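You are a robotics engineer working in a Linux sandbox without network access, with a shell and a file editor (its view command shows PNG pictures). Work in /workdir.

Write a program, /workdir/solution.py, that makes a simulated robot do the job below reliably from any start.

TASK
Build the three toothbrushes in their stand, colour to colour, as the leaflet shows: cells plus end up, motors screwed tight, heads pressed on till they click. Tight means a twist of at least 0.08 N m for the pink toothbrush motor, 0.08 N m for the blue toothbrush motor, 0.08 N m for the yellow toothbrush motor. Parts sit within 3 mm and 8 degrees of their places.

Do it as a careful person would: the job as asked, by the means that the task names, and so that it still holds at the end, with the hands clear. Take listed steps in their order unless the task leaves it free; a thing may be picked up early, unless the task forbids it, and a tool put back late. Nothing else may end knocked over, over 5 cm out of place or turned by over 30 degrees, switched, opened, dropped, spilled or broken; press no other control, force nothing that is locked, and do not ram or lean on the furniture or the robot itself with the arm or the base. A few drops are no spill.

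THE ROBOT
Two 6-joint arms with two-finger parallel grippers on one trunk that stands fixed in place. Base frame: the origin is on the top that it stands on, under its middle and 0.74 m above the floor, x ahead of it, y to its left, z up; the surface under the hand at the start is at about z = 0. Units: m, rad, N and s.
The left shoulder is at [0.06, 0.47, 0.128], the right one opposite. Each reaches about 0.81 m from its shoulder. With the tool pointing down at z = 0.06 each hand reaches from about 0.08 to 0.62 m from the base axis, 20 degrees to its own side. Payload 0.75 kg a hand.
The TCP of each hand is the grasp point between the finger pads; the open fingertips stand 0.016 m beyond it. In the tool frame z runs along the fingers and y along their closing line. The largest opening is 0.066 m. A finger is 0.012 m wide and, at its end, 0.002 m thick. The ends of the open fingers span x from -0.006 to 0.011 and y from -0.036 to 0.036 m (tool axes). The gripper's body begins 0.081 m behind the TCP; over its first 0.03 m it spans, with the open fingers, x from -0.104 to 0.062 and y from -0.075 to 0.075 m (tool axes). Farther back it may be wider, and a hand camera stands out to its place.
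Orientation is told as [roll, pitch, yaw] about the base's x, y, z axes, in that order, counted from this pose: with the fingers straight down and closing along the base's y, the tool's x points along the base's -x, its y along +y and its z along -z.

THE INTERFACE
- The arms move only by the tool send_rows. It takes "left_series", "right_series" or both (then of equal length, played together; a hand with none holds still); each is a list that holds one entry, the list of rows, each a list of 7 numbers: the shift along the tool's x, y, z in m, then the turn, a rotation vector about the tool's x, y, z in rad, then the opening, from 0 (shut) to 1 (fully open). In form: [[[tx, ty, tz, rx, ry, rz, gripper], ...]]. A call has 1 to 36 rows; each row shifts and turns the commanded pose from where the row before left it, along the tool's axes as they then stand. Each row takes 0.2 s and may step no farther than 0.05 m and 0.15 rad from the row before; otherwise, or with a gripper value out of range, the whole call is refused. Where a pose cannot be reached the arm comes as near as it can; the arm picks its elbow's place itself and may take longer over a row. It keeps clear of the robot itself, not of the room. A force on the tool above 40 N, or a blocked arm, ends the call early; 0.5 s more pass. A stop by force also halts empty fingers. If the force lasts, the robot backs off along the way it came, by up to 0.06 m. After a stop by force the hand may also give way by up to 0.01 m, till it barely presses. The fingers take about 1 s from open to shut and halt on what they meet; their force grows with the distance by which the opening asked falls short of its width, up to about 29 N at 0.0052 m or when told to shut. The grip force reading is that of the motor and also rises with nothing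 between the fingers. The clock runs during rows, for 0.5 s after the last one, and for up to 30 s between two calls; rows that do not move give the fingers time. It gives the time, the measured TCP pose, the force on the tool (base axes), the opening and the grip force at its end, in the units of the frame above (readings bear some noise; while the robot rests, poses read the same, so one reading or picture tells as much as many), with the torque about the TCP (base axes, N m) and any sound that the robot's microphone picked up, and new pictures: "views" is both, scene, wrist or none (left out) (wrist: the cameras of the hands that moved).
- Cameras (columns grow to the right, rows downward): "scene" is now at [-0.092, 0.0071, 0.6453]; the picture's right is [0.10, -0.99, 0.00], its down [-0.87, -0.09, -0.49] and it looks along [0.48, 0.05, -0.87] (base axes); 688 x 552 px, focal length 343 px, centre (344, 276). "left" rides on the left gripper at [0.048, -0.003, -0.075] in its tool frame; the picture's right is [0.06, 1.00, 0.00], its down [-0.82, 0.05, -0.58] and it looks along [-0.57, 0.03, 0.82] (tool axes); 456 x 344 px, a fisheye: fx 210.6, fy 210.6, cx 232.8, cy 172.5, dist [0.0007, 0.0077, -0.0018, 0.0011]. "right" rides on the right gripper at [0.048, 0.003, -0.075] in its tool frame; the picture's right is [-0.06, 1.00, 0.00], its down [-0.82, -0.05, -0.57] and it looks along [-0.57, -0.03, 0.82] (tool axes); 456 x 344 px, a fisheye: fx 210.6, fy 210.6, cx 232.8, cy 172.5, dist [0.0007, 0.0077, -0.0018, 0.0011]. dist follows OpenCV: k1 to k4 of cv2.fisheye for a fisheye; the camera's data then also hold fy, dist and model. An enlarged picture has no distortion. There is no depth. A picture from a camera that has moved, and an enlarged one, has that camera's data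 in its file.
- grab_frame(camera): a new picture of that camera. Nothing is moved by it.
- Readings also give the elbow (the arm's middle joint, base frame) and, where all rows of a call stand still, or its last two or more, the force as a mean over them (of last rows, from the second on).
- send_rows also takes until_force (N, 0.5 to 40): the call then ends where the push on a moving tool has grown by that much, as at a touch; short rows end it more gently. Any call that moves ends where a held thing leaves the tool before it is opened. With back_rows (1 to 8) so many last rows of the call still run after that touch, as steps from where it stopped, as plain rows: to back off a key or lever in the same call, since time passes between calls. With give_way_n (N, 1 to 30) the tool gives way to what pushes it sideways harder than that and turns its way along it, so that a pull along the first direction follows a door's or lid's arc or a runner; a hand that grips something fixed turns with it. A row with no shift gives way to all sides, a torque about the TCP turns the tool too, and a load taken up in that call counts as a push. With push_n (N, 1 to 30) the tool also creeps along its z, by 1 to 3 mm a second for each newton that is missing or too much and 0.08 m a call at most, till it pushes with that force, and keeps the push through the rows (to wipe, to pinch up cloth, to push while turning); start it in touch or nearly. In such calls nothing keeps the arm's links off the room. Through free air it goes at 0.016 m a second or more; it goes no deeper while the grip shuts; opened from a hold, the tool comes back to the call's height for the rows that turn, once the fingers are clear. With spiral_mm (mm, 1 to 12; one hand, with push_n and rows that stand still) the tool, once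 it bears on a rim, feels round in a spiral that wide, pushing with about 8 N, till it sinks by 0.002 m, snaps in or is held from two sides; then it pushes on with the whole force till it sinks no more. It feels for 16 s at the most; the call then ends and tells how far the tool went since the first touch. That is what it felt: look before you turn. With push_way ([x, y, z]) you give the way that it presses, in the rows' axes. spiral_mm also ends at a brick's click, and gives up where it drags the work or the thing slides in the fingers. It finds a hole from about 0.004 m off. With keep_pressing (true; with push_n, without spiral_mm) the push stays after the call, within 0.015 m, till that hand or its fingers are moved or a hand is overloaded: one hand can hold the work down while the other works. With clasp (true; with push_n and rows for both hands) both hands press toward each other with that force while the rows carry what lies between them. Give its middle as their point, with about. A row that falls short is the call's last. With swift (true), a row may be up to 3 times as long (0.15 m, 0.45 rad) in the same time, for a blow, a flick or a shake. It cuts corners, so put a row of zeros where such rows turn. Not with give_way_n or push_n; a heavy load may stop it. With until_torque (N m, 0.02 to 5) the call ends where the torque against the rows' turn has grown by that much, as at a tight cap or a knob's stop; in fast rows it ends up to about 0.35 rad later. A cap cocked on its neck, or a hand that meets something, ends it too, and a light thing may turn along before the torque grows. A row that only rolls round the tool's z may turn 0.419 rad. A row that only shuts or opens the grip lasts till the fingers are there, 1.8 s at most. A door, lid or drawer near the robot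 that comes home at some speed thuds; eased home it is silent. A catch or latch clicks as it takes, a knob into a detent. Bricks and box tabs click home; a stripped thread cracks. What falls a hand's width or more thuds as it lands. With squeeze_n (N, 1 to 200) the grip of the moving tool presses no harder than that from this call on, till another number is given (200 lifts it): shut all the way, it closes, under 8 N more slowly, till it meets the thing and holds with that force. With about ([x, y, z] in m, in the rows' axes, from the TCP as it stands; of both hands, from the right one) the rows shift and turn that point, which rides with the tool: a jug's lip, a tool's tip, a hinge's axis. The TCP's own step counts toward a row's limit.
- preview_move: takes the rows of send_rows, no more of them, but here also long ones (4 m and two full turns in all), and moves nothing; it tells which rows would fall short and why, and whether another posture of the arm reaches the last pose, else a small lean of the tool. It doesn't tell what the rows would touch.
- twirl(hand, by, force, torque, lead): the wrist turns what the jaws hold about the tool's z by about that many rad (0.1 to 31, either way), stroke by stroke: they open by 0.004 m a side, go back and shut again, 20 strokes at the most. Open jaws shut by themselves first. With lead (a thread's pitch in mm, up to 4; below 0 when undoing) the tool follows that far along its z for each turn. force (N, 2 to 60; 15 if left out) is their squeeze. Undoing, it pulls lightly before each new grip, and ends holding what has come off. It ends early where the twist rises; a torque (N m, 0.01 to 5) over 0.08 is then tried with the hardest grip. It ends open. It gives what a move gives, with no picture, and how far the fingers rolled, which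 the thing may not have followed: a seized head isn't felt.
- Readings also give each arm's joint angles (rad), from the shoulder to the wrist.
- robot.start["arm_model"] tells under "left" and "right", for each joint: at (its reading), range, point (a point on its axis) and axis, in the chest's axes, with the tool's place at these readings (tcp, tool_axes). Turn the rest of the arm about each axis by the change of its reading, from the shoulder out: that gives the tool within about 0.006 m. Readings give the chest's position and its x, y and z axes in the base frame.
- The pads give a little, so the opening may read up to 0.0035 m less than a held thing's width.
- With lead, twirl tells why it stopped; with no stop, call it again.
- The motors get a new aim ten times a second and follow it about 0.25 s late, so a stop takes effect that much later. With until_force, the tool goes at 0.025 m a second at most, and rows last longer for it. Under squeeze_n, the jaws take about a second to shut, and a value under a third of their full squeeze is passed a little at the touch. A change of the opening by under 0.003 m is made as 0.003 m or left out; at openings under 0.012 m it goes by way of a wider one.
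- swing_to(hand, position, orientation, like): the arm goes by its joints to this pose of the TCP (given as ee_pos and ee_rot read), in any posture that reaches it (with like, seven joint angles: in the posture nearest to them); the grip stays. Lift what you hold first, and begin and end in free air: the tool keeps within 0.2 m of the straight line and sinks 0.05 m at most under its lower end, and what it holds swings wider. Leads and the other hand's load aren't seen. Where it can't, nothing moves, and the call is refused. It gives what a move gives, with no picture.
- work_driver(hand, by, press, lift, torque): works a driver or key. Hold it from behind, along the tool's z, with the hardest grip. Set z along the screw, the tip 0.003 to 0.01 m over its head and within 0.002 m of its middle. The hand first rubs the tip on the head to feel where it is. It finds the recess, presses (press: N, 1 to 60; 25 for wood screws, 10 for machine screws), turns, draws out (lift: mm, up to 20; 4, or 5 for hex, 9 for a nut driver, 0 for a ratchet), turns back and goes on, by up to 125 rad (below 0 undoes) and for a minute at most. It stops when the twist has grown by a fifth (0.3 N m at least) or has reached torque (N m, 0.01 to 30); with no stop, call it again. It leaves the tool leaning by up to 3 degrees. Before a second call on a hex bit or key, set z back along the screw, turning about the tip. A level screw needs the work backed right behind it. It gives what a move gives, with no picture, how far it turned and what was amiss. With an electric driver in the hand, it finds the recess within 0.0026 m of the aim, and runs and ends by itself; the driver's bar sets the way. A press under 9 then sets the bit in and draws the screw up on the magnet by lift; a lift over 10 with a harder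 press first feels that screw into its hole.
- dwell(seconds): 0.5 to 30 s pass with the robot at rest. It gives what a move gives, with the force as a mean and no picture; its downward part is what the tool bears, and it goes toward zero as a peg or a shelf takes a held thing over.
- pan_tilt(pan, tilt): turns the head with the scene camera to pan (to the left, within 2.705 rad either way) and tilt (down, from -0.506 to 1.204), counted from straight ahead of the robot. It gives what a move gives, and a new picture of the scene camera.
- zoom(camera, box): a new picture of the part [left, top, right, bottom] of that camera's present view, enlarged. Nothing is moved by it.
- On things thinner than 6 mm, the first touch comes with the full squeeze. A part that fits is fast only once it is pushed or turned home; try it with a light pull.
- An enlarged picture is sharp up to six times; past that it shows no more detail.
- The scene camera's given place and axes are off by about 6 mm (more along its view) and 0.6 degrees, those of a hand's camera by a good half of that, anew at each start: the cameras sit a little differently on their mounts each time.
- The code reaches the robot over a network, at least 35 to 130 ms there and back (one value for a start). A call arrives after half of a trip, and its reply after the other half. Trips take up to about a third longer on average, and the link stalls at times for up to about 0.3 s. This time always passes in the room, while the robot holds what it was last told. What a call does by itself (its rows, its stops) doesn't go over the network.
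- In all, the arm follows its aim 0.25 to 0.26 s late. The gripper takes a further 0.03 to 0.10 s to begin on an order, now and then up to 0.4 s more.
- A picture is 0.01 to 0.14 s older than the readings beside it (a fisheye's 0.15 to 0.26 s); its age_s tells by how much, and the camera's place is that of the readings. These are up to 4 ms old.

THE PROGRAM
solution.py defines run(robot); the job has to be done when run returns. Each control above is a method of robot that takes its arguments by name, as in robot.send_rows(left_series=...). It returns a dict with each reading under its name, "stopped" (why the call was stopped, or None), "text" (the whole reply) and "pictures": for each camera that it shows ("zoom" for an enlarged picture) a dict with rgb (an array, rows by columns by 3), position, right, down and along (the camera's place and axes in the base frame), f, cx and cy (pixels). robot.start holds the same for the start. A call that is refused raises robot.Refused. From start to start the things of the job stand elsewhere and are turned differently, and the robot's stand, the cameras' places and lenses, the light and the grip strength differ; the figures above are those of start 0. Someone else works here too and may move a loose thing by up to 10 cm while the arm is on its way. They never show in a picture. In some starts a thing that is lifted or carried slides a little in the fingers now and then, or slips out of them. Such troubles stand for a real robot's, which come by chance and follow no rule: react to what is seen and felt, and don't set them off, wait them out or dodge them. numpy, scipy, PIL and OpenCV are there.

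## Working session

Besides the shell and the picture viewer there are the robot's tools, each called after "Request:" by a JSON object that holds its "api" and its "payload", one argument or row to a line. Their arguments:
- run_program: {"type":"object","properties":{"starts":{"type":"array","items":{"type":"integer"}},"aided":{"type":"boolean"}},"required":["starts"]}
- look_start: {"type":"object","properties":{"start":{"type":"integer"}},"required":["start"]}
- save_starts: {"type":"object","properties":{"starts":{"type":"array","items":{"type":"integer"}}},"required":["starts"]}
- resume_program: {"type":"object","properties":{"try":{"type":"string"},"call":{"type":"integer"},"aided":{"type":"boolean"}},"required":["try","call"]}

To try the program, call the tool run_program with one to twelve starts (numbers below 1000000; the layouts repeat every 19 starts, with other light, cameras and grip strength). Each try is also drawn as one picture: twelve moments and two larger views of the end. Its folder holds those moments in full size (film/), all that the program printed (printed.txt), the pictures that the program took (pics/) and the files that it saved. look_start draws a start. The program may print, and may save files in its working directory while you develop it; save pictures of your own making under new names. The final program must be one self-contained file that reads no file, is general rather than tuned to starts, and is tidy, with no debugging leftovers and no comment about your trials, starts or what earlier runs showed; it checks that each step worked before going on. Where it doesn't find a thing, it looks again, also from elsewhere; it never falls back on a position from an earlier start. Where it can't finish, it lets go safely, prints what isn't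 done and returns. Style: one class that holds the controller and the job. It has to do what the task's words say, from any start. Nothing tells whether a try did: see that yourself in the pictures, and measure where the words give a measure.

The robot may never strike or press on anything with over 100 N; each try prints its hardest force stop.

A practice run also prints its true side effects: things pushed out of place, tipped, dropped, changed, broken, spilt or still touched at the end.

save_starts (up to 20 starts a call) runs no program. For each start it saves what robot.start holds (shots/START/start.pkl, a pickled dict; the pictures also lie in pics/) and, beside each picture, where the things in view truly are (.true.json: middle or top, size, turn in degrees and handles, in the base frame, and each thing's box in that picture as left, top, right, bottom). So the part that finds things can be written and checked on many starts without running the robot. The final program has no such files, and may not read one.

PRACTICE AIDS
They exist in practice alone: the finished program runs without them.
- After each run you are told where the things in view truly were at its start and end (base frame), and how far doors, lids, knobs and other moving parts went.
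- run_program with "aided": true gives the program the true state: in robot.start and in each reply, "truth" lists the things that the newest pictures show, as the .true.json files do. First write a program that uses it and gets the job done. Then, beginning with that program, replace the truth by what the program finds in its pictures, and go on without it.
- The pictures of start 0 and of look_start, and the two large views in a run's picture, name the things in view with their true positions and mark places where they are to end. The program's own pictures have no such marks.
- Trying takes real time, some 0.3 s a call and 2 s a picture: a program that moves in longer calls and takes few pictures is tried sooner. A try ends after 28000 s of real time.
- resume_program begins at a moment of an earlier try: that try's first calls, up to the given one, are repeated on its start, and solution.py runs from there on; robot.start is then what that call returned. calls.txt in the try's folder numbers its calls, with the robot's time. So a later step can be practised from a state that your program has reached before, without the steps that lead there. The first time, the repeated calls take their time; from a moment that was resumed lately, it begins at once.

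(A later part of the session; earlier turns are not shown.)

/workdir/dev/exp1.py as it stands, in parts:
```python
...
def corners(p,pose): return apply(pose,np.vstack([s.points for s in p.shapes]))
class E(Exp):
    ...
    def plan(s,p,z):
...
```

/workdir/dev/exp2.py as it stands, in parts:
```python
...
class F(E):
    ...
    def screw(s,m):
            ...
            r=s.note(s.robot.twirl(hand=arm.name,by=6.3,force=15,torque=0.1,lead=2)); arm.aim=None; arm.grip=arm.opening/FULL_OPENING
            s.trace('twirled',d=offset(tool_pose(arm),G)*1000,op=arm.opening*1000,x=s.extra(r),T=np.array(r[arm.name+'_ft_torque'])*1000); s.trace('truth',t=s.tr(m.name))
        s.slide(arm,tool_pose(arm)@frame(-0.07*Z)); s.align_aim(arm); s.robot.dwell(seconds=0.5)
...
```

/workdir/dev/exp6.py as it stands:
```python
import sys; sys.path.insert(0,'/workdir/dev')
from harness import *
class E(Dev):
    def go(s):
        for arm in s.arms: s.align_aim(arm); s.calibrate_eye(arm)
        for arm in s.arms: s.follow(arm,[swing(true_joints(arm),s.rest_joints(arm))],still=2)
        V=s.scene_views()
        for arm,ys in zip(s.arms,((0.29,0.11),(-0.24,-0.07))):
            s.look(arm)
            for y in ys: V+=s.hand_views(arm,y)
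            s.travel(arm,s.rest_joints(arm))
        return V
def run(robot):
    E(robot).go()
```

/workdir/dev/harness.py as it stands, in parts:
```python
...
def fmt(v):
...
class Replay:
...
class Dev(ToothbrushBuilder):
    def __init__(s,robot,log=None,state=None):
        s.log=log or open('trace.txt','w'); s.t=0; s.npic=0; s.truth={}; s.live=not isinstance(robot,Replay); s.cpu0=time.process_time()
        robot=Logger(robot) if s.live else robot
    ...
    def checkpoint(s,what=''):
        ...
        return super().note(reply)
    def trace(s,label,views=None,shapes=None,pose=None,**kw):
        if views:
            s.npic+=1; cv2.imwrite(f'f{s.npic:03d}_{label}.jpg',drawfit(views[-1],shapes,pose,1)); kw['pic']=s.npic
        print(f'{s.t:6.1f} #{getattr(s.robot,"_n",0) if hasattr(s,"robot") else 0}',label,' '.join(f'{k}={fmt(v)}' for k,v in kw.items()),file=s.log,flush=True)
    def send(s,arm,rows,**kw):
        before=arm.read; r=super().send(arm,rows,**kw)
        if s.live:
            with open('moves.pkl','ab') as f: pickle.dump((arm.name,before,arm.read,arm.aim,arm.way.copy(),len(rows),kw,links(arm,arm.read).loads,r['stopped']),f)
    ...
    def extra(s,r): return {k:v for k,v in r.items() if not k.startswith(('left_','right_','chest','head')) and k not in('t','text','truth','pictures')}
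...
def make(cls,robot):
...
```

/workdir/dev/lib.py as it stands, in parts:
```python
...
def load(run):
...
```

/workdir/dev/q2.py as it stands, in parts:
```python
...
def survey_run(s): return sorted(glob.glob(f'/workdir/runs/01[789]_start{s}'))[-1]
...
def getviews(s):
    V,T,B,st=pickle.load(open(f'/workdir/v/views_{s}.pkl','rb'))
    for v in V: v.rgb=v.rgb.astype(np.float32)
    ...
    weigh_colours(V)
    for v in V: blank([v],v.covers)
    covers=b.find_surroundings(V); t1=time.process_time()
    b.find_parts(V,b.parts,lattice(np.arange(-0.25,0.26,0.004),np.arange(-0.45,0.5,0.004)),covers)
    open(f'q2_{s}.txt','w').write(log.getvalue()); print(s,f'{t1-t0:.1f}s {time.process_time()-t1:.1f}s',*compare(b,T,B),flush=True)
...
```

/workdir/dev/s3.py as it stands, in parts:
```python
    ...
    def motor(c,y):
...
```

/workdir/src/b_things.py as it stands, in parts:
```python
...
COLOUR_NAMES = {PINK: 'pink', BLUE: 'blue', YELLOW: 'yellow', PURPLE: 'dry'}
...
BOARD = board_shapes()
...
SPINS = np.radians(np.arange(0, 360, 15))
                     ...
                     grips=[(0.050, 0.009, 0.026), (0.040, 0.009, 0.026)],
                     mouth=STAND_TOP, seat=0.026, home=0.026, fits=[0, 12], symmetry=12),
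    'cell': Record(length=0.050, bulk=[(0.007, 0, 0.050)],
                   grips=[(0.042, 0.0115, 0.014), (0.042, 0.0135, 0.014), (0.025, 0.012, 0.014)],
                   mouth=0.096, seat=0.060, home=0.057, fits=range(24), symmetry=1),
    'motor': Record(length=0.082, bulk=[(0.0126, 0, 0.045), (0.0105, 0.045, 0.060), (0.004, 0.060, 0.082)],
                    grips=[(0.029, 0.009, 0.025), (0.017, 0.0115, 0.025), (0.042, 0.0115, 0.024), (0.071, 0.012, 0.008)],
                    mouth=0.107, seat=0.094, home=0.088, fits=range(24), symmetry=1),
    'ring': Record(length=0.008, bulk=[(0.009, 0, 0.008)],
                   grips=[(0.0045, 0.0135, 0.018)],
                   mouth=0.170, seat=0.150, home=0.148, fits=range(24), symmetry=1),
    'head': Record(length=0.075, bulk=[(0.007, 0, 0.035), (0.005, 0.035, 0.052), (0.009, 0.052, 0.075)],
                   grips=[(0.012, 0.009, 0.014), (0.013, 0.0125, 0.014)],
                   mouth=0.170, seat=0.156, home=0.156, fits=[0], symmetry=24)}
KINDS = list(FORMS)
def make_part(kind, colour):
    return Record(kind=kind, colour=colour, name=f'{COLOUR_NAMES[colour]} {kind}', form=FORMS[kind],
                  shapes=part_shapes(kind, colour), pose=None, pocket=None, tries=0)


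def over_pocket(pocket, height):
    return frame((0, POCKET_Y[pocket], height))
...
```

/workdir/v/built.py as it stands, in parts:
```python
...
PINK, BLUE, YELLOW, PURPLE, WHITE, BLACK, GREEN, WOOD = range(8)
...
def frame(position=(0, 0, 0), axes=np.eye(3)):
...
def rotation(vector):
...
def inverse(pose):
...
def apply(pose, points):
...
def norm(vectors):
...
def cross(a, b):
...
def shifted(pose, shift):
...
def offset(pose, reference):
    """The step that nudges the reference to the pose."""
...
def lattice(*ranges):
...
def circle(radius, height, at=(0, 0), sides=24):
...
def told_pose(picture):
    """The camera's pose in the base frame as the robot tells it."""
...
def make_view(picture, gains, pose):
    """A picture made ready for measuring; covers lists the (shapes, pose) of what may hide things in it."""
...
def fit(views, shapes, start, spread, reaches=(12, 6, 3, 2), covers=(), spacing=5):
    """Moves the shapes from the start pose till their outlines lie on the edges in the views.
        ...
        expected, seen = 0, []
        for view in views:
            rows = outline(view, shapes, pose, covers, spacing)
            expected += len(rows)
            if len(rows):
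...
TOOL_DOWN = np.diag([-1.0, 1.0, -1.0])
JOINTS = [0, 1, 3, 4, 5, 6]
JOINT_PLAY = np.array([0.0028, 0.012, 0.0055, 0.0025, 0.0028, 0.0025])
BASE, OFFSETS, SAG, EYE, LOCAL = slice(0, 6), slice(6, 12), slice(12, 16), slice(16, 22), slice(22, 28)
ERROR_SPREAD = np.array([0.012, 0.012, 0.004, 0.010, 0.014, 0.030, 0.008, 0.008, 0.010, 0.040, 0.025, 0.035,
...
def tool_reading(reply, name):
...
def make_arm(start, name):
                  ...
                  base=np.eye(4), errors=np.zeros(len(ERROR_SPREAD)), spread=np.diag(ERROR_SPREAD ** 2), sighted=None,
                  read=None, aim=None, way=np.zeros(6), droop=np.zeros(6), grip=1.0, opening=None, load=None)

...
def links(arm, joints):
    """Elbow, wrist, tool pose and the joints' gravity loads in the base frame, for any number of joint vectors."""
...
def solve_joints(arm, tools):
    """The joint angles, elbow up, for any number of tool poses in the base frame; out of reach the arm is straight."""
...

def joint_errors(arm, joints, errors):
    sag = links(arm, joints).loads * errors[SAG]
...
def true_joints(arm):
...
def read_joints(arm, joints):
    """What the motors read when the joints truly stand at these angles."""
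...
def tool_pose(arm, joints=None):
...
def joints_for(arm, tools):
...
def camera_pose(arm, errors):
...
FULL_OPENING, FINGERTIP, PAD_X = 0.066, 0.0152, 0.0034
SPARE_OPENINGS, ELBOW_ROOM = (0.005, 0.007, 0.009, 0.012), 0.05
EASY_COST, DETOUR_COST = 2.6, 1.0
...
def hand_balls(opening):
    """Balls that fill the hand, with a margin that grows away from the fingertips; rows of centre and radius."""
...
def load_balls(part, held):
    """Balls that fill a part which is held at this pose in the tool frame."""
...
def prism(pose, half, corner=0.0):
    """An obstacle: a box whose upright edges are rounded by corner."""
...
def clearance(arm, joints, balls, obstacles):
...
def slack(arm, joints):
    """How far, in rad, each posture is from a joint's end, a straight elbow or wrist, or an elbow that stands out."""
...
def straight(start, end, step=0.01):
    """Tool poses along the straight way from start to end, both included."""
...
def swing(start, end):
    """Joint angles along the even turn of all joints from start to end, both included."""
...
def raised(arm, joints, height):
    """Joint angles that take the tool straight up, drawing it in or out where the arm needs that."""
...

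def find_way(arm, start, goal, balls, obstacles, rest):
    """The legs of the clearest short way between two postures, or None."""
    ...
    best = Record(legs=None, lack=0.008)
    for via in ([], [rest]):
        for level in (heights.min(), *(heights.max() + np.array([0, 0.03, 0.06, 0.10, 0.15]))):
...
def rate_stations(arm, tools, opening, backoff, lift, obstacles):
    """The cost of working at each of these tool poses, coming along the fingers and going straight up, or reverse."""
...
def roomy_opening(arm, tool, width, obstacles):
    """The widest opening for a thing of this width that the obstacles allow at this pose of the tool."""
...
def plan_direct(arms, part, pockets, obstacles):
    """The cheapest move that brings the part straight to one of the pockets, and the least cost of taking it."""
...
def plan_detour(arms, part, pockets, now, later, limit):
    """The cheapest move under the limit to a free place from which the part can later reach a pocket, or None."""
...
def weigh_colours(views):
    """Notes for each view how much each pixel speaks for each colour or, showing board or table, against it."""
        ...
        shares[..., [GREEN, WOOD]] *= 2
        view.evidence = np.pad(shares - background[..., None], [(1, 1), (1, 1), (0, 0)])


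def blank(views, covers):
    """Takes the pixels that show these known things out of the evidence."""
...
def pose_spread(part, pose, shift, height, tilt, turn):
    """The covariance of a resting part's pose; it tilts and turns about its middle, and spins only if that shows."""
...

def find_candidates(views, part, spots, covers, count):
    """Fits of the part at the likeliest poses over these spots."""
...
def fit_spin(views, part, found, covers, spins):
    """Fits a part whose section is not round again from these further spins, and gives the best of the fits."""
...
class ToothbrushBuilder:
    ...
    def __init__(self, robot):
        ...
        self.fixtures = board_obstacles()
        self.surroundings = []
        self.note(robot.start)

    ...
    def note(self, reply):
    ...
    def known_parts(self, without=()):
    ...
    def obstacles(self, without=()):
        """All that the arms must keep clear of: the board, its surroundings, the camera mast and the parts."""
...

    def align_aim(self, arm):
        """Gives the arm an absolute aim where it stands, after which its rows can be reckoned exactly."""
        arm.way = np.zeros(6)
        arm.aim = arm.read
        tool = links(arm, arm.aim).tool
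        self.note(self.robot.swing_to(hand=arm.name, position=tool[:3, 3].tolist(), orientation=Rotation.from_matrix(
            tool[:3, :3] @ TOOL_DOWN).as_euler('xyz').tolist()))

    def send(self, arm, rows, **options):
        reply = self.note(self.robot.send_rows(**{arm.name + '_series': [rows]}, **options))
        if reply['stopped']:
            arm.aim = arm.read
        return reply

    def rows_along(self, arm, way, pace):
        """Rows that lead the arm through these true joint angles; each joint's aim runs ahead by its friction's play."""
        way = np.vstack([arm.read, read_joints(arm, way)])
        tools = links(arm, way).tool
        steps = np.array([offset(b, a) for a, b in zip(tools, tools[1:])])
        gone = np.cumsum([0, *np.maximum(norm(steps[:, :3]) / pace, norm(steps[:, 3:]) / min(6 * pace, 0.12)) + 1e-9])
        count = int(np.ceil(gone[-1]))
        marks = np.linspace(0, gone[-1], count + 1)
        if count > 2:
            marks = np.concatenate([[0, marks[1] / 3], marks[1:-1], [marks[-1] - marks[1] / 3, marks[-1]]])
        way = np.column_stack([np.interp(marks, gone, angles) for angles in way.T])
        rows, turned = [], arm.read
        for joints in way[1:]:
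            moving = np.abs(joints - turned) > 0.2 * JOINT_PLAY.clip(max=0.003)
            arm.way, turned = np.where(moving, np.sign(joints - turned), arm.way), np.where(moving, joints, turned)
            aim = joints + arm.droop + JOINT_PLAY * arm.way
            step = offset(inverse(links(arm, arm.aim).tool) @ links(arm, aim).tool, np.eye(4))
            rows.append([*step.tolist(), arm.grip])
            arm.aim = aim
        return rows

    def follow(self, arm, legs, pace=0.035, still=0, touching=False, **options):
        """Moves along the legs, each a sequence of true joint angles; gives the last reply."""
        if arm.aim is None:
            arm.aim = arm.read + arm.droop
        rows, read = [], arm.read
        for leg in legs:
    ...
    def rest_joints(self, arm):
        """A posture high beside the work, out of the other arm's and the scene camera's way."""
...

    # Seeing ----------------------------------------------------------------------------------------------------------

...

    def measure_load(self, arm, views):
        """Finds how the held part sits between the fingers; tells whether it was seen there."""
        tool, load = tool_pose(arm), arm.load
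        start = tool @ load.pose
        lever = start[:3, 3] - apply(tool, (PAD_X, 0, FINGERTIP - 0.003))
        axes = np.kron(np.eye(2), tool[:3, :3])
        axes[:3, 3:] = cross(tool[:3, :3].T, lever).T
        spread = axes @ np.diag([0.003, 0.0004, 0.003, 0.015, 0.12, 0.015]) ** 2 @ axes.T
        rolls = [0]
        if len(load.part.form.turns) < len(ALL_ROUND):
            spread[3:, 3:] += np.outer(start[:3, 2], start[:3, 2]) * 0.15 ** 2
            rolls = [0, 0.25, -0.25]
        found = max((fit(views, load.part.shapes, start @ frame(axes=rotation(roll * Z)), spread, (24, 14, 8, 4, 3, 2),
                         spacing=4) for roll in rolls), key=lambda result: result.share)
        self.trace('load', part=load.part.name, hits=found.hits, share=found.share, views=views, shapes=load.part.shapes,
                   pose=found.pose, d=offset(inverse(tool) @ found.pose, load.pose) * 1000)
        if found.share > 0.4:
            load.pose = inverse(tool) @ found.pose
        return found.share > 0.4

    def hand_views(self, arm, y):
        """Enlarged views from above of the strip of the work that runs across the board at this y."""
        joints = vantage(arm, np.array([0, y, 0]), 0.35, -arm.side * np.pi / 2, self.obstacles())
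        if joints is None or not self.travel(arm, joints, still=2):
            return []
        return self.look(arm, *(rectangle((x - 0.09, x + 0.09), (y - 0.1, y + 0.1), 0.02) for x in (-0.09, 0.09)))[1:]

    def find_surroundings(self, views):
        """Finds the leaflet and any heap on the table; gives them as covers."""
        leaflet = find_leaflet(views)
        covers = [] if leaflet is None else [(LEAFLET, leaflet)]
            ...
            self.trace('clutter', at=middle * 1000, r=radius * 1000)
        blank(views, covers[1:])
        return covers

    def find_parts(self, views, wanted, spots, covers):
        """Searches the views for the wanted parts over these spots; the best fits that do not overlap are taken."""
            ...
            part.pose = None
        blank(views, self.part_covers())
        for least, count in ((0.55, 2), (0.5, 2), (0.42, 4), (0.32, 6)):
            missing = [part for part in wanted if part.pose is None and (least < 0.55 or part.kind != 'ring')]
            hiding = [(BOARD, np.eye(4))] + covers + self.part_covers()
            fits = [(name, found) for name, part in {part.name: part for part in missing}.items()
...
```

```bash
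cd /workdir; python3 - <<'E'
p='src/d_arm.py'; s=open(p).read()
s=s.replace("JOINT_PLAY = np.array([0.0028, 0.012, 0.0055, 0.0025, 0.0028, 0.0025])\n",
"""JOINT_PLAY, PLAY_PER_LOAD = np.array([0.0028, 0.0023, 0.0065, 0.0025, 0.0028, 0.0025]), np.array([0, 0.0018, 0, 0, 0, 0])
GIVE_PER_LOAD = np.array([0, 0.0030, 0.0023, 0.012, 0.008, 0])
""")
s=s.replace("droop=np.zeros(6), grip=1.0","trim=np.zeros(6), grip=1.0")
s=s.replace('''def joint_errors(''','''def lead(arm, joints):
    """How far the soft joints' aims must lie from these readings, against gravity and friction."""
    loads = np.pad(links(arm, joints).loads, 1)
    return arm.way * (JOINT_PLAY + PLAY_PER_LOAD * np.abs(loads)) - GIVE_PER_LOAD * loads


def rows_to(arm, aim):
    """The rows that take the arm's aim to these joint angles."""
    change = offset(links(arm, aim).tool, links(arm, arm.aim).tool)
    count = int(np.ceil(max(norm(change[:3]) / 0.046, norm(change[3:]) / 0.14, 1)))
    tools, arm.aim = links(arm, np.linspace(arm.aim, aim, count + 1)).tool, aim
    return [[*offset(inverse(a) @ b, np.eye(4)).tolist(), arm.grip] for a, b in zip(tools, tools[1:])]


def joint_errors(''')
open(p,'w').write(s)

p='src/g_control.py'; s=open(p).read()
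old=s[s.index("    def align_aim"):s.index("    # Seeing")]
new='''    def align_aim(self, arm):
        """Gives the arm an absolute aim in free air where it stands, after which its rows can be reckoned exactly."""
        arm.way, arm.trim = np.zeros(6), np.zeros(6)
        arm.aim = arm.read + lead(arm, arm.read)
        tool = links(arm, arm.aim).tool
        self.note(self.robot.swing_to(hand=arm.name, position=tool[:3, 3].tolist(), orientation=Rotation.from_matrix(
            tool[:3, :3] @ TOOL_DOWN).as_euler('xyz').tolist()))

    def send(self, arm, rows):
        reply = self.note(self.robot.send_rows(**{arm.name + '_series': [rows]}))
        if reply['stopped']:
            arm.aim = arm.read
            raise RuntimeError(f"the {arm.name} arm was stopped: {reply['stopped']}")
        return reply

    def rows_along(self, arm, start, way, pace):
        """Rows that lead the arm evenly from these readings through these true joint angles."""
        way = np.vstack([start, read_joints(arm, way)])
        tools = links(arm, way).tool
        steps = np.array([offset(b, a) for a, b in zip(tools, tools[1:])])
        gone = np.cumsum([0, *np.maximum(norm(steps[:, :3]) / pace, norm(steps[:, 3:]) / min(6 * pace, 0.12)) + 1e-9])
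        marks = np.linspace(0, gone[-1], int(np.ceil(gone[-1])) + 1)
        if len(marks) > 3:
            marks = np.concatenate([[0, marks[1] / 3], marks[1:-1], [marks[-1] - marks[1] / 3, marks[-1]]])
        rows, turned = [], start
        for joints in np.column_stack([np.interp(marks[1:], gone, angles) for angles in way.T]):
            moving = np.abs(joints - turned) > 0.0006
            arm.way, turned = np.where(moving, np.sign(joints - turned), arm.way), np.where(moving, joints, turned)
            rows += rows_to(arm, joints + lead(arm, joints) + arm.trim)
        return rows

    def follow(self, arm, legs, pace=0.035, still=0, trim=True):
        """Moves along the legs, each a sequence of true joint angles; what it then lacks trims its further aims."""
        starts = [arm.read] + [read_joints(arm, leg[-1]) for leg in legs]
        rows = [row for start, leg in zip(starts, legs) for row in self.rows_along(arm, start, leg, pace)]
        rows += [[0.0] * 6 + [arm.grip]] * still
        for first in range(0, len(rows), 36):
            reply = self.send(arm, rows[first:first + 36])
        if trim:
            arm.trim = np.clip(arm.aim - arm.read - lead(arm, arm.read), -0.06, 0.06)
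        return reply

    def slide(self, arm, tool, pace=0.015, **options):
        return self.follow(arm, [joints_for(arm, straight(tool_pose(arm), tool)[1:])], pace, **options)

    def settle(self, arm, tool, within=0.0008):
        """Corrects the arm's rest till the fingertips are where they should be; gives what is still amiss."""
        for attempt in range(5):
            miss = apply(tool_pose(arm), FINGERTIP * Z) - apply(tool, FINGERTIP * Z)
            if attempt == 4 or norm(miss * [1, 1, 0.7]) < within:
                return norm(miss)
            self.slide(arm, tool)

    def jog(self, arm, turns):
        """Turns single joints; the others stay put, held by their friction."""
        before = lead(arm, arm.read)
        arm.way = np.where(turns == 0, arm.way, np.sign(turns))
        return self.send(arm, rows_to(arm, arm.aim + turns + lead(arm, arm.read) - before))

    def line_up(self, arm, target, within):
        """Jogs the held part's foot onto the arc on which the shoulder alone lowers it to the target."""
        log = []
        for attempt in range(12):
            foot, slopes = foot_slopes(arm)
            drift = slopes[:2, 1] / slopes[2, 1]
            miss = (target - foot)[:2] - drift * (target - foot)[2]
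            log.append(norm(miss) * 1000)
            if norm(miss) < within + 0.00004 * attempt:
                break
            self.jog(arm, least_jog(slopes, slopes[:2] - np.outer(drift, slopes[2]), miss))
        self.trace('  lined', log=np.array(log), h=(foot - target)[2] * 1000)

    def sink(self, arm, height):
        """Lowers the held part's foot to this height by the shoulder alone."""
        foot, slopes = foot_slopes(arm)
        self.jog(arm, np.eye(6)[1] * (height - foot[2]) / slopes[2, 1])

    def set_grip(self, arm, opening):
        arm.grip = float(np.clip(opening / FULL_OPENING, 0, 1))
        self.send(arm, [[0.0] * 6 + [arm.grip]])

    def travel(self, arm, goal, still=0):
        """Takes the arm round all obstacles to these true joint angles, with the other one out of its way."""
        other = next(other for other in self.arms if other is not arm)
        if np.abs(goal - rest_joints(arm)).max() > 0:
            self.park(other)
        balls = hand_balls(max(arm.opening, arm.grip * FULL_OPENING))
        if arm.load:
            balls = np.vstack([balls, load_balls(arm.load.part, arm.load.pose)])
        hand = prism(tool_pose(other) @ frame((-0.02, 0, -0.11)), (0.09, 0.08, 0.13), 0.04)
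        legs = find_way(arm, true_joints(arm), goal, balls, self.obstacles() + [hand])
        if legs is None:
            raise RuntimeError(f'the {arm.name} arm finds no free way')
        self.follow(arm, [leg for leg in legs if np.abs(leg[-1] - leg[0]).max() > 0.002] or [goal[None]], still=still)
        self.trace('travelled', arm=arm.name, d=offset(tool_pose(arm), tool_pose(arm, goal)) * 1000, trim=arm.trim * 1000)

    def park(self, arm):
        if np.abs(true_joints(arm) - rest_joints(arm)).max() > 0.15:
            self.travel(arm, rest_joints(arm), still=2)

'''
s=s.replace(old,new)
old=s[s.index("    def measure_load"):s.index("    def hand_views")]
new='''    def measure_load(self, arm, views):
        """Finds how the held part sits between the fingers; tells whether it was seen there."""
        tool, part = tool_pose(arm), arm.load.part
        start = tool @ arm.load.pose
        lever = np.kron(np.eye(2), tool[:3, :3])
        lever[:3, 3:] = cross(tool[:3, :3].T, start[:3, 3] - apply(tool, (PAD_X, 0, FINGERTIP - 0.004))).T
        for looseness, reaches in ((1, (12, 6, 4, 3, 2)), (4, (48, 32, 20, 12, 6, 4, 3, 2))):
            spread = lever @ np.diag([0.0015 * looseness, 0.0003, 0.0015 * looseness, 0.015, 0.06 * looseness, 0.015]) ** 2 @ lever.T
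            spread[3:, 3:] += np.outer(start[:3, 2], start[:3, 2]) * 0.05 ** 2 * (part.form.symmetry > 1)
            found = fit(views[-1:], part.shapes, start, spread, reaches, [(BOARD, np.eye(4))] + self.part_covers(), 4)
            self.trace('load', part=part.name, hits=found.hits, share=found.share, views=views, shapes=part.shapes,
                       pose=found.pose, d=offset(inverse(tool) @ found.pose, arm.load.pose) * 1000)
            if found.share > 0.45 and found.hits > 30:
                arm.load.pose = inverse(tool) @ found.pose
                return True
        return False

    def refit(self, part, views, spread, least=0.45):
        """Fits a part again near where it is thought to be; tells whether it was seen there."""
        covers = [(BOARD, np.eye(4))] + self.part_covers([part])
        found = fit(views[-1:], part.shapes, part.pose, spread, (20, 12, 6, 4, 3, 2), covers, 4)
        if part.pocket is None:
            found = fit_spin(views[-1:], part, found, covers, (-0.8, -0.3, 0.3, 0.8, 1.57))
        self.trace('refit', part=part.name, hits=found.hits, share=found.share, views=views, shapes=part.shapes, pose=found.pose,
                   d=offset(found.pose, part.pose) * 1000, at=found.pose[:3, 3] * 1000, true=part)
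        if found.share > least and found.hits > 30:
            part.pose = found.pose
        return part.pose is found.pose

'''
s=s.replace(old,new)
s=s.replace('''        if joints is None or not self.travel(arm, joints, still=2):
            return []
''','''        if joints is None:
            return []
        self.travel(arm, joints, still=2)
''')
s=s.replace('''        for view in views:
            view.pose, view.covers = camera_pose(arm, arm.errors), hand
''','''        for view in views:
            view.pose, view.covers = camera_pose(arm, arm.errors), hand
''')
s=s.replace('''    def find_surroundings(self, views):
        """Finds the leaflet and any heap on the table; gives them as covers."""''','''    def find_surroundings(self, views):
        """Finds the leaflet and any heap on the table, and takes them out of the evidence."""''')
s=s.replace('''        blank(views, covers[1:])
        return covers
''','''        self.covers = covers + [(BOARD, np.eye(4))]
''')
s=s.replace("def find_parts(self, views, wanted, spots, covers):","def find_parts(self, views, wanted, spots):")
s=s.replace('''        blank(views, self.part_covers())
        for least''','''        blank(views, self.covers[:-1] + [(BOARD[:2], np.eye(4))] + self.part_covers())
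        for least''')
s=s.replace("hiding = [(BOARD, np.eye(4))] + covers + self.part_covers()","hiding = self.covers + self.part_covers()")
s=s.replace("        self.surroundings = []\n","        self.surroundings, self.covers = [], []\n")
s+='''    def survey(self):
        """Looks the work over from the scene camera and from both hands, and finds all loose parts anew."""
        for arm in self.arms:
            self.set_grip(arm, FULL_OPENING)
            self.park(arm)
        views, wanted = self.scene_views(), [part for part in self.parts if part.pocket is None]
        for strips in (((0.29, 0.11), (-0.24, -0.07)), ((0.40, 0.19, 0.02), (-0.33, -0.15))):
            for arm, places in zip(self.arms, strips):
                self.look(arm)
                for y in places:
                    views += self.hand_views(arm, y)
                self.park(arm)
            weigh_colours(views)
            self.find_surroundings(views)
            self.find_parts(views, wanted, lattice(np.arange(-0.3, 0.3, 0.004), np.arange(-0.5, 0.52, 0.004)))
            if all(part.pose is not None for part in wanted):
                break

'''
open(p,'w').write(s)

p='src/f_search.py'; s=open(p).read()
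s=s.replace('''[(1, 1), (1, 1), (0, 0)])
''','''[(1, 1), (1, 1), (0, 0)])
        blank([view], view.covers)
''')
open(p,'w').write(s)

p='src/e_plan.py'; s=open(p).read()
s=s.replace("def find_way(arm, start, goal, balls, obstacles, rest):",'''def rest_joints(arm):
    """A posture high beside the work, out of the other arm's and the scene camera's way."""
    turn = rotation(-arm.side * 0.9 * Z)
    return solve_joints(arm, frame(arm.shoulder * [1, 1, 0] + turn @ [0.28, 0, 0.265], turn @ rotation(0.1 * Y) @ TOOL_DOWN))


def foot_slopes(arm):
    """Where the held part's foot is, and how it moves with each joint."""
    feet = tool_pose(arm, true_joints(arm) + 1e-5 * np.eye(7, 6)) @ arm.load.pose[:, 3]
    return feet[6, :3], (feet[:6, :3] - feet[6, :3]).T / 1e-5


def least_jog(slopes, across, miss):
    """The turns of one or two joints, not the shoulder, that take the miss out with the least scatter."""
    best = Record(cost=np.inf, turns=None)
    for chosen in (list(some) for count in (1, 2) for some in combinations((0, 2, 3, 4, 5), count)):
        effects = np.vstack([across[:, chosen], 0.2 * slopes[2, chosen], 0.03 * np.eye(len(chosen))])
        wanted = np.pad(miss, (0, len(chosen) + 1))
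        angles = np.linalg.lstsq(effects, wanted, rcond=None)[0]
        cost = np.sum((effects @ angles - wanted) ** 2) + np.sum((0.0012 * slopes[:, chosen]) ** 2)
        if cost < best.cost:
            best = Record(cost=cost, turns=angles @ np.eye(6)[chosen])
    return best.turns


def find_way(arm, start, goal, balls, obstacles):''').replace("for via in ([], [rest]):","for via in ([], [rest_joints(arm)]):")
open(p,'w').write(s)
E
cat > src/h_handling.py <<'E'
    # Handling --------------------------------------------------------------------------------------------------------

    def inspect(self, arm, part):
        """Measures a loose part from where the hand is; if it has gone, searches the hand camera's whole view."""
        views = self.look(arm, corners(part, part.pose))
        upright = part.pose[2, 2] > 0.9
        if self.refit(part, views, pose_spread(part, part.pose, 0.004, *((0.0005, 0.01) if upright else (0.003, 0.1)), 0.15), 0.55):
            return
        spots = part.pose[:2, 3] + lattice(*[np.arange(-0.16, 0.16, 0.004)] * 2)
        weigh_colours(views)
        self.find_parts(views, [part], spots)
        if part.pose is None:
            raise RuntimeError(f'the {part.name} is not where it was')

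    def take(self, move):
        """Picks the part up; gives False, with the hand empty, if a closer look calls for a new plan."""
        arm, part, planned = move.arm, move.part, move.part.pose
        back = frame(-move.backoff * Z)
        arm.grip = (move.width + SPARE_OPENINGS[-1]) / FULL_OPENING
        self.travel(arm, joints_for(arm, planned @ move.grasp @ back), still=2)
        self.inspect(arm, part)
        change = offset(part.pose @ move.grasp, planned @ move.grasp)
        if norm(change[:3]) > (0.006 if move.cost < EASY_COST else 0.002) or norm(change[3:]) > 0.12:
            return False
        tool = part.pose @ move.grasp
        arm.grip = roomy_opening(arm, tool, move.width, self.obstacles([part])) / FULL_OPENING
        self.slide(arm, tool @ back)
        self.slide(arm, tool @ frame(-max(move.backoff - 0.018, 0.02) * Z))
        self.settle(arm, tool @ frame(-max(move.backoff - 0.018, 0.02) * Z), 0.0012)
        self.slide(arm, tool @ frame(-0.004 * Z), 0.01)
        self.trace('  near', d=offset(tool_pose(arm), tool @ frame(-0.004 * Z)) * 1000, op=arm.opening * 1000)
        self.slide(arm, tool)
        miss, opening = self.settle(arm, tool), arm.opening
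        self.trace('  at', d=offset(tool_pose(arm), tool) * 1000)
        if miss < 0.003:
            self.set_grip(arm, 0)
        self.trace('  shut', op=arm.opening * 1000, d=offset(tool_pose(arm), tool) * 1000)
        if miss >= 0.003 or not -0.006 < arm.opening - move.width < 0.002:
            self.set_grip(arm, opening)
            arm.trim = np.zeros(6)
            self.slide(arm, tool @ back)
            return False
        held = inverse(tool_pose(arm)) @ part.pose
        middle = apply(held, apply(move.grasp, PAD_X * X)[2] * Z)
        arm.load, part.pose = Record(part=part, pose=shifted(held, -middle[1] * Y), width=move.width), None
        self.slide(arm, shifted(tool_pose(arm), 0.03 * Z))
        return True

    def hold_at(self, arm, pose):
        """The tool's pose that brings the held part to this pose."""
        if arm.opening < arm.load.width - 0.006:
            raise RuntimeError(f'the {arm.load.part.name} has slipped out of the fingers')
        return pose @ inverse(arm.load.pose)

    def let_go(self, arm, backoff):
        part, tool = arm.load.part, tool_pose(arm)
        self.set_grip(arm, roomy_opening(arm, tool, arm.load.width, self.obstacles()))
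        part.pose, arm.load = tool @ arm.load.pose, None
        self.trace('  opened', d=offset(tool_pose(arm), tool) * 1000)
        self.slide(arm, tool @ frame(-backoff * Z), still=2)

    def set_down(self, move):
        """Sets the held part down at the move's goal."""
        arm, part = move.arm, move.part
        self.travel(arm, joints_for(arm, self.hold_at(arm, shifted(move.goal, 0.02 * Z))), still=2)
        self.measure_load(arm, self.look(arm, corners(part, tool_pose(arm) @ arm.load.pose)))
        self.slide(arm, self.hold_at(arm, shifted(move.goal, 0.005 * Z)))
        self.slide(arm, self.hold_at(arm, shifted(move.goal, 0.002 * Z)))
        self.slide(arm, self.hold_at(arm, shifted(move.goal, -0.0005 * Z)), trim=False)
        self.trace('  down', d=offset(tool_pose(arm) @ arm.load.pose, move.goal) * 1000)
        self.let_go(arm, move.backoff)
        self.inspect(arm, part)

    def find_mouth(self, arm, pocket):
        """Measures the held part and what it goes into or onto; gives the middle of that thing's mouth."""
        part = arm.load.part
        mouth = over_pocket(pocket, part.form.mouth)[:3, 3]
        views = self.look(arm, np.vstack([corners(part, tool_pose(arm) @ arm.load.pose), circle(0.013, mouth[2] - 0.025, mouth)]))
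        self.measure_load(arm, views)
        base = next((other for other in self.parts if other.pocket == pocket and other.kind == part.form.base), None)
        if base is None:
            return mouth
        views[-1].covers = views[-1].covers + [(part.shapes, tool_pose(arm) @ arm.load.pose)]
        self.refit(base, views, stack_spread(base.pose, 0.0005), 0.35)
        return apply(base.pose, (mouth[2] - base.pose[2, 3]) * Z)

    def lower(self, arm, goal, height):
        """Lowers the held part in short steps to this height; tells whether it got there."""
        while True:
            foot = foot_slopes(arm)[0]
            step = max(height, foot[2] - 0.009)
            reply = self.slide(arm, self.hold_at(arm, frame([*goal[:2, 3], step]) @ frame(axes=goal[:3, :3])), 0.006, trim=False)
            lag = foot_slopes(arm)[0][2] - step
            self.trace('  lower', z=step * 1000, d=(foot_slopes(arm)[0] - [*goal[:2, 3], step]) * 1000, F=np.array(reply[arm.name + '_contact_force']))
            if lag > 0.004 or step == height:
                return lag + step - height < 0.004

    def seat(self, move):
        """Brings the held part to its pocket and into its seat, feeling round for the mouth if it does not go in."""
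        arm, part, form = move.arm, move.part, move.part.form
        goal = shifted(move.goal, (form.mouth + 0.012 - move.goal[2, 3]) * Z)
        self.travel(arm, joints_for(arm, self.hold_at(arm, goal)), still=2)
        for aside in 0.0012 * np.array([0 * X, 0 * X, X, -X, Y, -Y, X + Y, -X - Y, X - Y, Y - X]):
            for _ in range(2):
                goal[:3, 3] = self.find_mouth(arm, move.pocket) + aside
                tool = self.hold_at(arm, shifted(goal, 0.005 * Z))
                far = norm(offset(tool, tool_pose(arm))[3:]) > 0.05 or form.capture < 0.002
                self.slide(arm, tool, still=2 * far)
                if not far:
                    break
            self.line_up(arm, goal[:3, 3], form.capture / 5)
            self.sink(arm, form.mouth - 0.002)
            self.sink(arm, form.mouth - 0.005)
            self.trace('  sunk', d=(foot_slopes(arm)[0] - goal[:3, 3]) * 1000)
            if foot_slopes(arm)[0][2] < form.mouth - 0.0025 and self.lower(arm, goal, form.seat + 0.006 * (part.kind == 'head')):
                break
            self.slide(arm, self.hold_at(arm, shifted(goal, 0.008 * Z)), still=2)
        else:
            raise RuntimeError(f'the {part.name} does not go in')
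        if part.kind == 'head':
            part.done = self.press(arm, goal)
        self.let_go(arm, move.backoff)
        part.pocket = move.pocket
        self.refit(part, self.look(arm, corners(part, part.pose)), stack_spread(part.pose, 0.004))
        part.done = part.done or part.kind not in ('motor', 'head')

    def press(self, arm, goal):
        """Presses the held head down, harder step by step, till it clicks; then takes the load off the arm."""
        trim, clicked = arm.trim, False
        for _ in range(12):
            goal = frame([*goal[:2, 3], foot_slopes(arm)[0][2] - 0.002], goal[:3, :3])
            reply = self.slide(arm, self.hold_at(arm, goal), 0.002)
            clicked = 'click' in reply['text']
            self.trace('  press', at=foot_slopes(arm)[0] * 1000, F=np.array(reply[arm.name + '_contact_force']), x=self.extra(reply), trim=arm.trim * 1000)
            if clicked or reply[arm.name + '_contact_force'][2] > 33:
                break
        arm.trim = trim
        self.slide(arm, tool_pose(arm), trim=False)
        return clicked

    def screw(self, motor):
        """Turns the motor down on its handle till the twist tells that it is tight."""
        grasps = np.array([frame(0.038 * Z, rotation(spin * Z) @ TOOL_DOWN) for spin in SPINS])
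        tools, opening = frame(motor.pose[:3, 3]) @ grasps, 0.036
        costs = [rate_stations(arm, tools, opening, np.full(len(tools), 0.065), 0, self.obstacles([motor]))
                 + np.abs(joints_for(arm, tools)[:, 5]) / 10 for arm in self.arms]
        number, spin = np.unravel_index(np.argmin(costs), np.shape(costs))
        arm = self.arms[number]
        self.trace('SCREW', arm=arm.name, cost=np.min(costs))
        arm.grip = opening / FULL_OPENING
        self.travel(arm, joints_for(arm, tools[spin] @ frame(-0.065 * Z)), still=2)
        self.refit(motor, self.look(arm, corners(motor, motor.pose)), stack_spread(motor.pose, 0.002))
        tool = frame(apply(motor.pose, 0.029 * Z) + 0.009 * Z, tools[spin, :3, :3])
        self.slide(arm, tool @ frame(-0.045 * Z))
        self.slide(arm, tool)
        self.settle(arm, tool)
        for _ in range(3):
            reply = self.note(self.robot.twirl(hand=arm.name, by=25, force=15, torque=0.11, lead=2))
            self.trace('twirled', d=offset(tool_pose(arm), tool) * 1000, op=arm.opening * 1000, x=self.extra(reply), text=reply['text'][:300])
            if reply['fingers rolled'] < 20:
                break
        arm.aim, arm.grip = arm.read + lead(arm, arm.read) + arm.trim, opening / FULL_OPENING
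        self.slide(arm, shifted(tool_pose(arm), 0.075 * Z))
        self.align_aim(arm)
        self.slide(arm, tool @ frame(-0.07 * Z), still=2)
        motor.pose = shifted(motor.pose, (motor.form.home - motor.pose[2, 3]) * Z)
        self.refit(motor, self.look(arm, corners(motor, motor.pose)), stack_spread(motor.pose, 0.004))
        motor.done = True

E
cat >> src/i_job.py <<'E'

    # The job ---------------------------------------------------------------------------------------------------------

    def prepare(self):
        for arm in self.arms:
            self.align_aim(arm)
            self.calibrate_eye(arm)
        for arm in self.arms:
            self.follow(arm, [swing(true_joints(arm), rest_joints(arm))], still=2)

    def advance(self, kind):
        """Does the next thing that this step of the leaflet needs."""
        for part in self.parts:
            if part.kind == 'motor' and part.pocket is not None and not part.done:
                return self.screw(part)
        move = self.choose_move(kind)
        if move is None:
            raise RuntimeError(f'no {kind} can be reached')
        self.trace('MOVE', part=move.part.name, arm=move.arm.name, cost=move.cost, lean=np.degrees(np.arccos(-move.grasp[2, 2])), w=move.width * 1000, pocket=move.pocket, goal=move.goal[:3, 3] * 1000)
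        if self.take(move):
            (self.set_down if move.pocket is None else self.seat)(move)

E
python3 - <<'E'
p='/workdir/src/b_things.py'; s=open(p).read()
s=s.replace("fits=[0, 12], symmetry=12)","fits=[0, 12], symmetry=12, base=None, capture=0.003)")
s=s.replace("home=0.057, fits=range(24), symmetry=1)","home=0.057, fits=range(24), symmetry=1, base='handle', capture=0.002)")
s=s.replace("home=0.088, fits=range(24), symmetry=1)","home=0.088, fits=range(24), symmetry=1, base='handle', capture=0.003)")
s=s.replace("home=0.148, fits=range(24), symmetry=1)","home=0.148, fits=range(24), symmetry=1, base='motor', capture=0.002)")
s=s.replace("symmetry=24)}","symmetry=24, base='motor', capture=0.0014)}")
s=s.replace("pocket=None, tries=0)","pocket=None, done=False)")
s=s.replace("def over_pocket",'''def corners(part, pose):
    return apply(pose, np.vstack([shape.points for shape in part.shapes]))


def over_pocket''')
open(p,'w').write(s)
p='/workdir/src/f_search.py'; s=open(p).read()
s=s.replace("def find_candidates",'''def stack_spread(pose, height):
    """The covariance of the pose of a part in the stand: it leans with its handle, which has some play in its pocket."""
    lever = np.eye(6)
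    lever[:3, 3:] = cross(np.eye(3), (pose[2, 3] - 0.038) * Z).T
    return lever @ np.diag([0.001, 0.001, height, 0.03, 0.03, 0.03]) ** 2 @ lever.T


def find_candidates''')
open(p,'w').write(s)
p='/workdir/dev/harness.py'; s=open(p).read()
s=s.replace('''    def trace(s,label,views=None,shapes=None,pose=None,**kw):
''','''    def grab(s,camera):
        r=s.robot.grab_frame(camera=camera); p=r['pictures'][camera]; s.truth=r.get('truth',[])
        for t in s.truth:
            if 'stand' in t['name'] and camera=='scene': s.B=frame([*t['centre'][:2],0]); s.standtruth=t
        return make_view(p,s.gains[camera],told_pose(p))
    def true(s,p):
        C=[t for t in s.truth if t['name'].endswith(p.kind) and (p.kind=='cell' or t['name'].startswith(COLOUR_NAMES[p.colour]))]
        if not C or not hasattr(s,'B'): return '?'
        c=apply(p.pose,p.form.length/2*Z); t=min(C,key=lambda t:norm(apply(inverse(s.B),t['centre'])-c))
        return f"{fmt(apply(inverse(s.B),t['centre'])*1000)}y{t['yaw']}t{t['tilt']}"
    def trace(s,label,views=None,shapes=None,pose=None,true=None,**kw):
        if label=='cand' and not getattr(s,'verbose',0): return
        if true is not None: kw['mid']=apply(pose,true.form.length/2*Z)*1000; kw['spin']=np.degrees(np.arctan2(pose[1,0],pose[0,0])); kw['tilt']=np.degrees(np.arccos(min(pose[2,2],1))); kw['true']=s.true(true); kw.pop('at',0)
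''')
s=s.replace('''    def send(s,arm,rows,**kw):
        before=arm.read; r=super().send(arm,rows,**kw)''','''    def send(s,arm,rows,**kw):
        before=arm.read; r=super().send(arm,rows,**kw)
        if s.extra(r)!={'stopped':None}: s.trace('EXTRA',x=s.extra(r))''')
open(p,'w').write(s)
E
cat > dev/exp7.py <<'E'
import sys; sys.path.insert(0,'/workdir/dev')
from harness import *
import traceback
class E(Dev):
    def open_pockets(s,part): return [s.only] if s.only in super().open_pockets(part) else []
    def known_loose(s): pass
    def choose_move(s,kind):
        P=[p for p in s.known_parts() if p.kind==kind and p.pocket is None and p.colour in(s.only,PURPLE)]
        M=[]
        for p in P:
            now=s.obstacles([p]); m,_=plan_direct(s.arms,p,[s.only],now)
            if m.cost>EASY_COST and kind!='cell': m=plan_detour(s.arms,p,[s.only],now,now,min(m.cost-.3,15)) or m
            M.append(m)
        m=min(M,key=lambda m:m.cost); return m if np.isfinite(m.cost) else None
    def go(s):
        if s.t<0.01:
            s.prepare(); s.survey(); s.only=int(s.robot.start['left_ee_pos'][0]*1e4)%3; print('colour',s.only,getattr(s,'standtruth',0))
        for kind in KINDS:
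            for n in range(6):
                if any(p.kind==kind and p.done for p in s.parts): break
                s.checkpoint(kind); s.advance(kind)
            if kind=='head': break
def run(robot):
    b=make(E,robot)
    try: b.go()
    except Exception: print(traceback.format_exc()[-600:])
E
cp dev/exp7.py solution.py; grep -o '"name": "[^"]*stand[^}]*' shots/0/pics/000_scene.true.json | head -2; python3 -c "
import json; print([t for t in json.load(open('/workdir/shots/0/pics/000_scene.true.json'))['things'] if 'stand' in t['name'] or 'board' in t['name']], [t['name'] for t in json.load(open('/workdir/shots/0/pics/000_scene.true.json'))['things']])"; python3 -m pyflakes v/built.py 2>&1 | head
```

```text
[] ['pink toothbrush handle', 'toothbrush dry cell', 'pink name ring', 'blue toothbrush handle', 'toothbrush dry cell', 'blue name ring', 'yellow toothbrush handle', 'toothbrush dry cell', 'yellow name ring', 'pink toothbrush motor', 'pink bristled brush head', 'blue toothbrush motor', 'blue bristled brush head', 'yellow toothbrush motor', 'yellow bristled brush head', 'toothbrush leaflet']
python3.13: No module named pyflakes
```

```bash
cd /workdir; python3 - <<'E'
p='/workdir/dev/harness.py'; s=open(p).read()
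s=s.replace("""            if 'stand' in t['name'] and camera=='scene': s.B=frame([*t['centre'][:2],0]); s.standtruth=t""","""            if 'pink bristled' in t['name'] and not hasattr(s,'B'): s.B=frame((t['centre'][0]+0.002,t['centre'][1]+0.191,0))""")
s=s.replace("s.live=not isinstance(robot,Replay)","s.live=not isinstance(robot,Replay) and not hasattr(type(robot),'mock')")
open(p,'w').write(s)
E
cat > dev/mock.py <<'E'
"""logic test without the simulator: perfect arms, fits that return their start"""
import sys; sys.path.insert(0,'/workdir/dev')
import core,harness,io,importlib
from harness import *
from q2 import survey_run
class Mock:
    mock=True
    class Refused(Exception): pass
    def __init__(s,k):
        s.R=Replay(survey_run(k)); s.start=s.R.start; s.T={h:tool_reading(s.start,h) for h in('left','right')}; s.op={'left':.066,'right':.066}; s.t=1; s._n=0; s.b=None; s.pics=0
    def reply(s,**x):
        r=dict(t=s.t,stopped=None,text='click',pictures={},**x); s._n+=1
        for h,T in s.T.items():
            a=[a for a in s.b.arms if a.name==h][0] if s.b else None
            if a: q=solve_joints(a,T); T=links(a,q-lead(a,q)).tool
            r[h+'_ee_pos']=T[:3,3]; r[h+'_ee_rot']=Rotation.from_matrix(T[:3,:3]@TOOL_DOWN).as_euler('xyz'); r[h+'_opening']=s.op[h]; r[h+'_contact_force']=[0,0,0]; r[h+'_ft_torque']=[0,0,0]
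        return r
    def send_rows(s,**kw):
        for h in s.T:
            for row in kw.get(h+'_series',[[]])[0]:
                if norm(np.array(row[:3]))>.05 or norm(np.array(row[3:6]))>.15: raise s.Refused(str(row))
                s.T[h]=s.T[h]@frame(row[:3],rotation(row[3:6])); s.op[h]=row[6]*.066 or s.b.mw-.0015; s.t+=.2
        s.t+=.6; return s.reply()
    def swing_to(s,hand,position,orientation): s.T[hand]=frame(position,Rotation.from_euler('xyz',orientation).as_matrix()@TOOL_DOWN); return s.reply()
    def dwell(s,seconds): return s.reply()
    def twirl(s,**kw): s.t+=90; return s.reply(**{'fingers rolled':10})
    def grab_frame(s,camera): s.pics+=1; return dict(pictures={camera:s.start['pictures'][camera]})
    def zoom(s,camera,box): s.pics+=1; return dict(pictures={'zoom':s.start['pictures'][camera]})
def fakefit(views,shapes,start,spread,*a,**k): return Record(pose=start.copy(),information=np.zeros((6,6)),hits=100,share=.9,seen=[])
core.fit=fakefit
mod=importlib.import_module(sys.argv[1])
class M(mod.E):
    def take(s,m): s.mw=m.width; return super().take(m)
    def trace(s,label,views=None,shapes=None,pose=None,true=None,**kw): super().trace(label,**kw)
    def survey(s): pass
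os.chdir('/workdir/v')
for k in map(int,sys.argv[2:]):
    R=Mock(k); st=pickle.load(open(f'state_{k}.pkl','rb')); b=M(R,open(f'mock_{k}.txt','w')); R.b=b; t0=time.process_time()
    b.surroundings=st['surroundings']; b.covers=st['covers']; b.only=k%3
    for a,o in zip(b.arms,st['arms']): a.base,a.errors,a.spread=o.base,o.errors,o.spread
    for p,o in zip(b.parts,st['parts']): p.pose=o.pose
    try: b.prepare(); b.go()
    except Exception as e: import traceback; print(traceback.format_exc()[-700:])
    print(k,f't={R.t:.0f} calls={R._n} pics={R.pics} cpu={time.process_time()-t0:.0f}',sum(p.done for p in b.parts),flush=True)
E
python3 - <<'E'
s=open('/workdir/dev/q2.py').read()
s=s.replace("""    for v in V: blank([v],v.covers)
    covers=b.find_surroundings(V)""","    b.find_surroundings(V)").replace(",0.004)),covers)",",0.004)))")
open('/workdir/dev/q2.py','w').write(s)
E
export OMP_NUM_THREADS=1; (python3 dev/q2.py 1 2 3 6 0 4 5 7 9 & python3 dev/q2.py 8 10 17 18 11 12 13 14 15 16; wait) | grep -c . ; python3 dev/mock.py exp7 2 3 4
```

```text
19
2 t=223 calls=100 pics=40 cpu=3 5
(); b.go()
                      ~~~~^^
  File "/workdir/dev/exp7.py", line 21, in go
    s.checkpoint(kind); s.advance(kind)
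                        ~~~~~~~~~^^^^^^
  File "/workdir/v/built.py", line 1603, in advance
    (self.set_down if move.pocket is None else self.seat)(move)
    ~~~~~~~~~~~~~~~~~~~~~~~~~~~~~~~~~~~~~~~~~~~~~~~~~~~~~^^^^^^
  File "/workdir/v/built.py", line 1483, in seat
    self.travel(arm, joints_for(arm, self.hold_at(arm, goal)), still=2)
    ~~~~~~~~~~~^^^^^^^^^^^^^^^^^^^^^^^^^^^^^^^^^^^^^^^^^^^^^^^^^^^^^^^^
  File "/workdir/v/built.py", line 1199, in travel
    raise RuntimeError(f'the {arm.name} arm finds no free way')
RuntimeError: the right arm finds no free way

3 t=68 calls=49 pics=18 cpu=1 2
4 t=227 calls=101 pics=40 cpu=2 5
```

```bash
cd /workdir; tail -12 v/mock_3.txt | cut -c1-200; cat > dev/w1.py <<'E'
import sys; sys.argv=['x','exp7']
exec(open('/workdir/dev/mock.py').read())
orig=core.find_way
def fw(arm,start,goal,balls,obstacles):
    r=orig(arm,start,goal,balls,obstacles)
    if r is None:
        print('start',start,'goal',goal,'ends',clearance(arm,np.array([start,goal]),balls,obstacles),slack(arm,np.array([start,goal])))
        print(tool_pose(arm,start),tool_pose(arm,goal))
        for h in(.03,.06,.1,.15,.2): print(h,len(raised(arm,start,h)),len(raised(arm,goal,h)),clearance(arm,raised(arm,start,h),balls,obstacles).min(),clearance(arm,raised(arm,goal,h),balls,obstacles).min())
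    return r
core.find_way=fw
sys.argv=['x','exp7','3']
exec(open('/workdir/dev/mock.py').read().split("os.chdir('/workdir/v')")[1])
E
python3 dev/w1.py 2>&1 | head -30
```

```text
  53.6 #39   opened d=[0. 0. 0. 0. 0. 0.]
  55.6 #40 look arm=left hits=100 share=0.9 d=[0. 0. 0. 0. 0. 0.]
  55.6 #40 refit part=dry cell hits=100 share=0.9 d=[0. 0. 0. 0. 0. 0.] at=[-0. 62. 60.]
  55.6 #41 CHECKPOINT what=motor cpu=0.973
  55.6 #41 MOVE part=pink motor arm=right cost=2.28 lean=72 w=24 pocket=0 goal=[ 0. 62. 94.]
  58.2 #42 travelled arm=left d=[ 0.  -0.1  0.  -0.3 -0.1 -0. ] trim=[-0.   0.5 -0.  -0.  -0.1 -0. ]
  62.2 #43 travelled arm=right d=[-0.  -0.  -0.2 -0.4  0.1  0. ] trim=[ 0. -0. -0. -0. -0.  0.]
  62.2 #43 look arm=right hits=100 share=0.9 d=[0. 0. 0. 0. 0. 0.]
  62.2 #43 refit part=pink motor hits=100 share=0.9 d=[0. 0. 0. 0. 0. 0.] at=[ -24.6 -177.8   26.7]
  65.0 #46   near d=[ 0.  0.  0.  0. -0.  0.] op=29
  65.8 #47   at d=[ 0.  0.  0.  0. -0.  0.]
  66.6 #48   shut op=22.5 d=[ 0.  0.  0.  0. -0.  0.]
start [ 1.3955 -0.1152  2.3264 -0.5044  0.8204  0.7318] goal [0.9462 0.5183 1.5198 1.4511 1.0672 1.2025] ends [0.0099 0.004 ] [0.2426 0.6034]
[[-0.4961 -0.7819  0.3774 -0.052 ]
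 [-0.8178  0.5669  0.0994 -0.2102]
 [-0.2917 -0.2593 -0.9207  0.0685]
 [ 0.      0.      0.      1.    ]] [[-0.1545  0.866  -0.4755  0.006 ]
 [ 0.2676  0.5     0.8236  0.0516]
 [ 0.9511  0.     -0.309   0.1613]
 [ 0.      0.      0.      1.    ]]
0.03 4 4 0.0076464492057055425 0.003963559322048872
0.06 7 7 0.0076464492057055425 0.003963559322048872
0.1 12 12 0.00766193059644182 0.003963559322048872
0.15 17 16 0.007652711248097129 0.003963559322048872
0.2 21 21 0.0076464492057055425 0.003963559322048872

  File "<string>", line 7, in <module>
  File "/workdir/dev/exp7.py", line 21, in go
    s.checkpoint(kind); s.advance(kind)
                        ~~~~~~~~~^^^^^^
  File "/workdir/v/built.py", line 1603, in advance
    (self.set_down if move.pocket is None else self.seat)(move)
    ~~~~~~~~~~~~~~~~~~~~~~~~~~~~~~~~~~~~~~~~~~~~~~~~~~~~~^^^^^^
  File "/workdir/v/built.py", line 1483, in seat
    self.travel(arm, joints_for(arm, self.hold_at(arm, goal)), still=2)
    ~~~~~~~~~~~^^^^^^^^^^^^^^^^^^^^^^^^^^^^^^^^^^^^^^^^^^^^^^^^^^^^^^^^
  File "/workdir/v/built.py", line 1199, in travel
    raise RuntimeError(f'the {arm.name} arm finds no free way')
RuntimeError: the right arm finds no free way

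3 t=68 calls=49 pics=18 cpu=1 2
```

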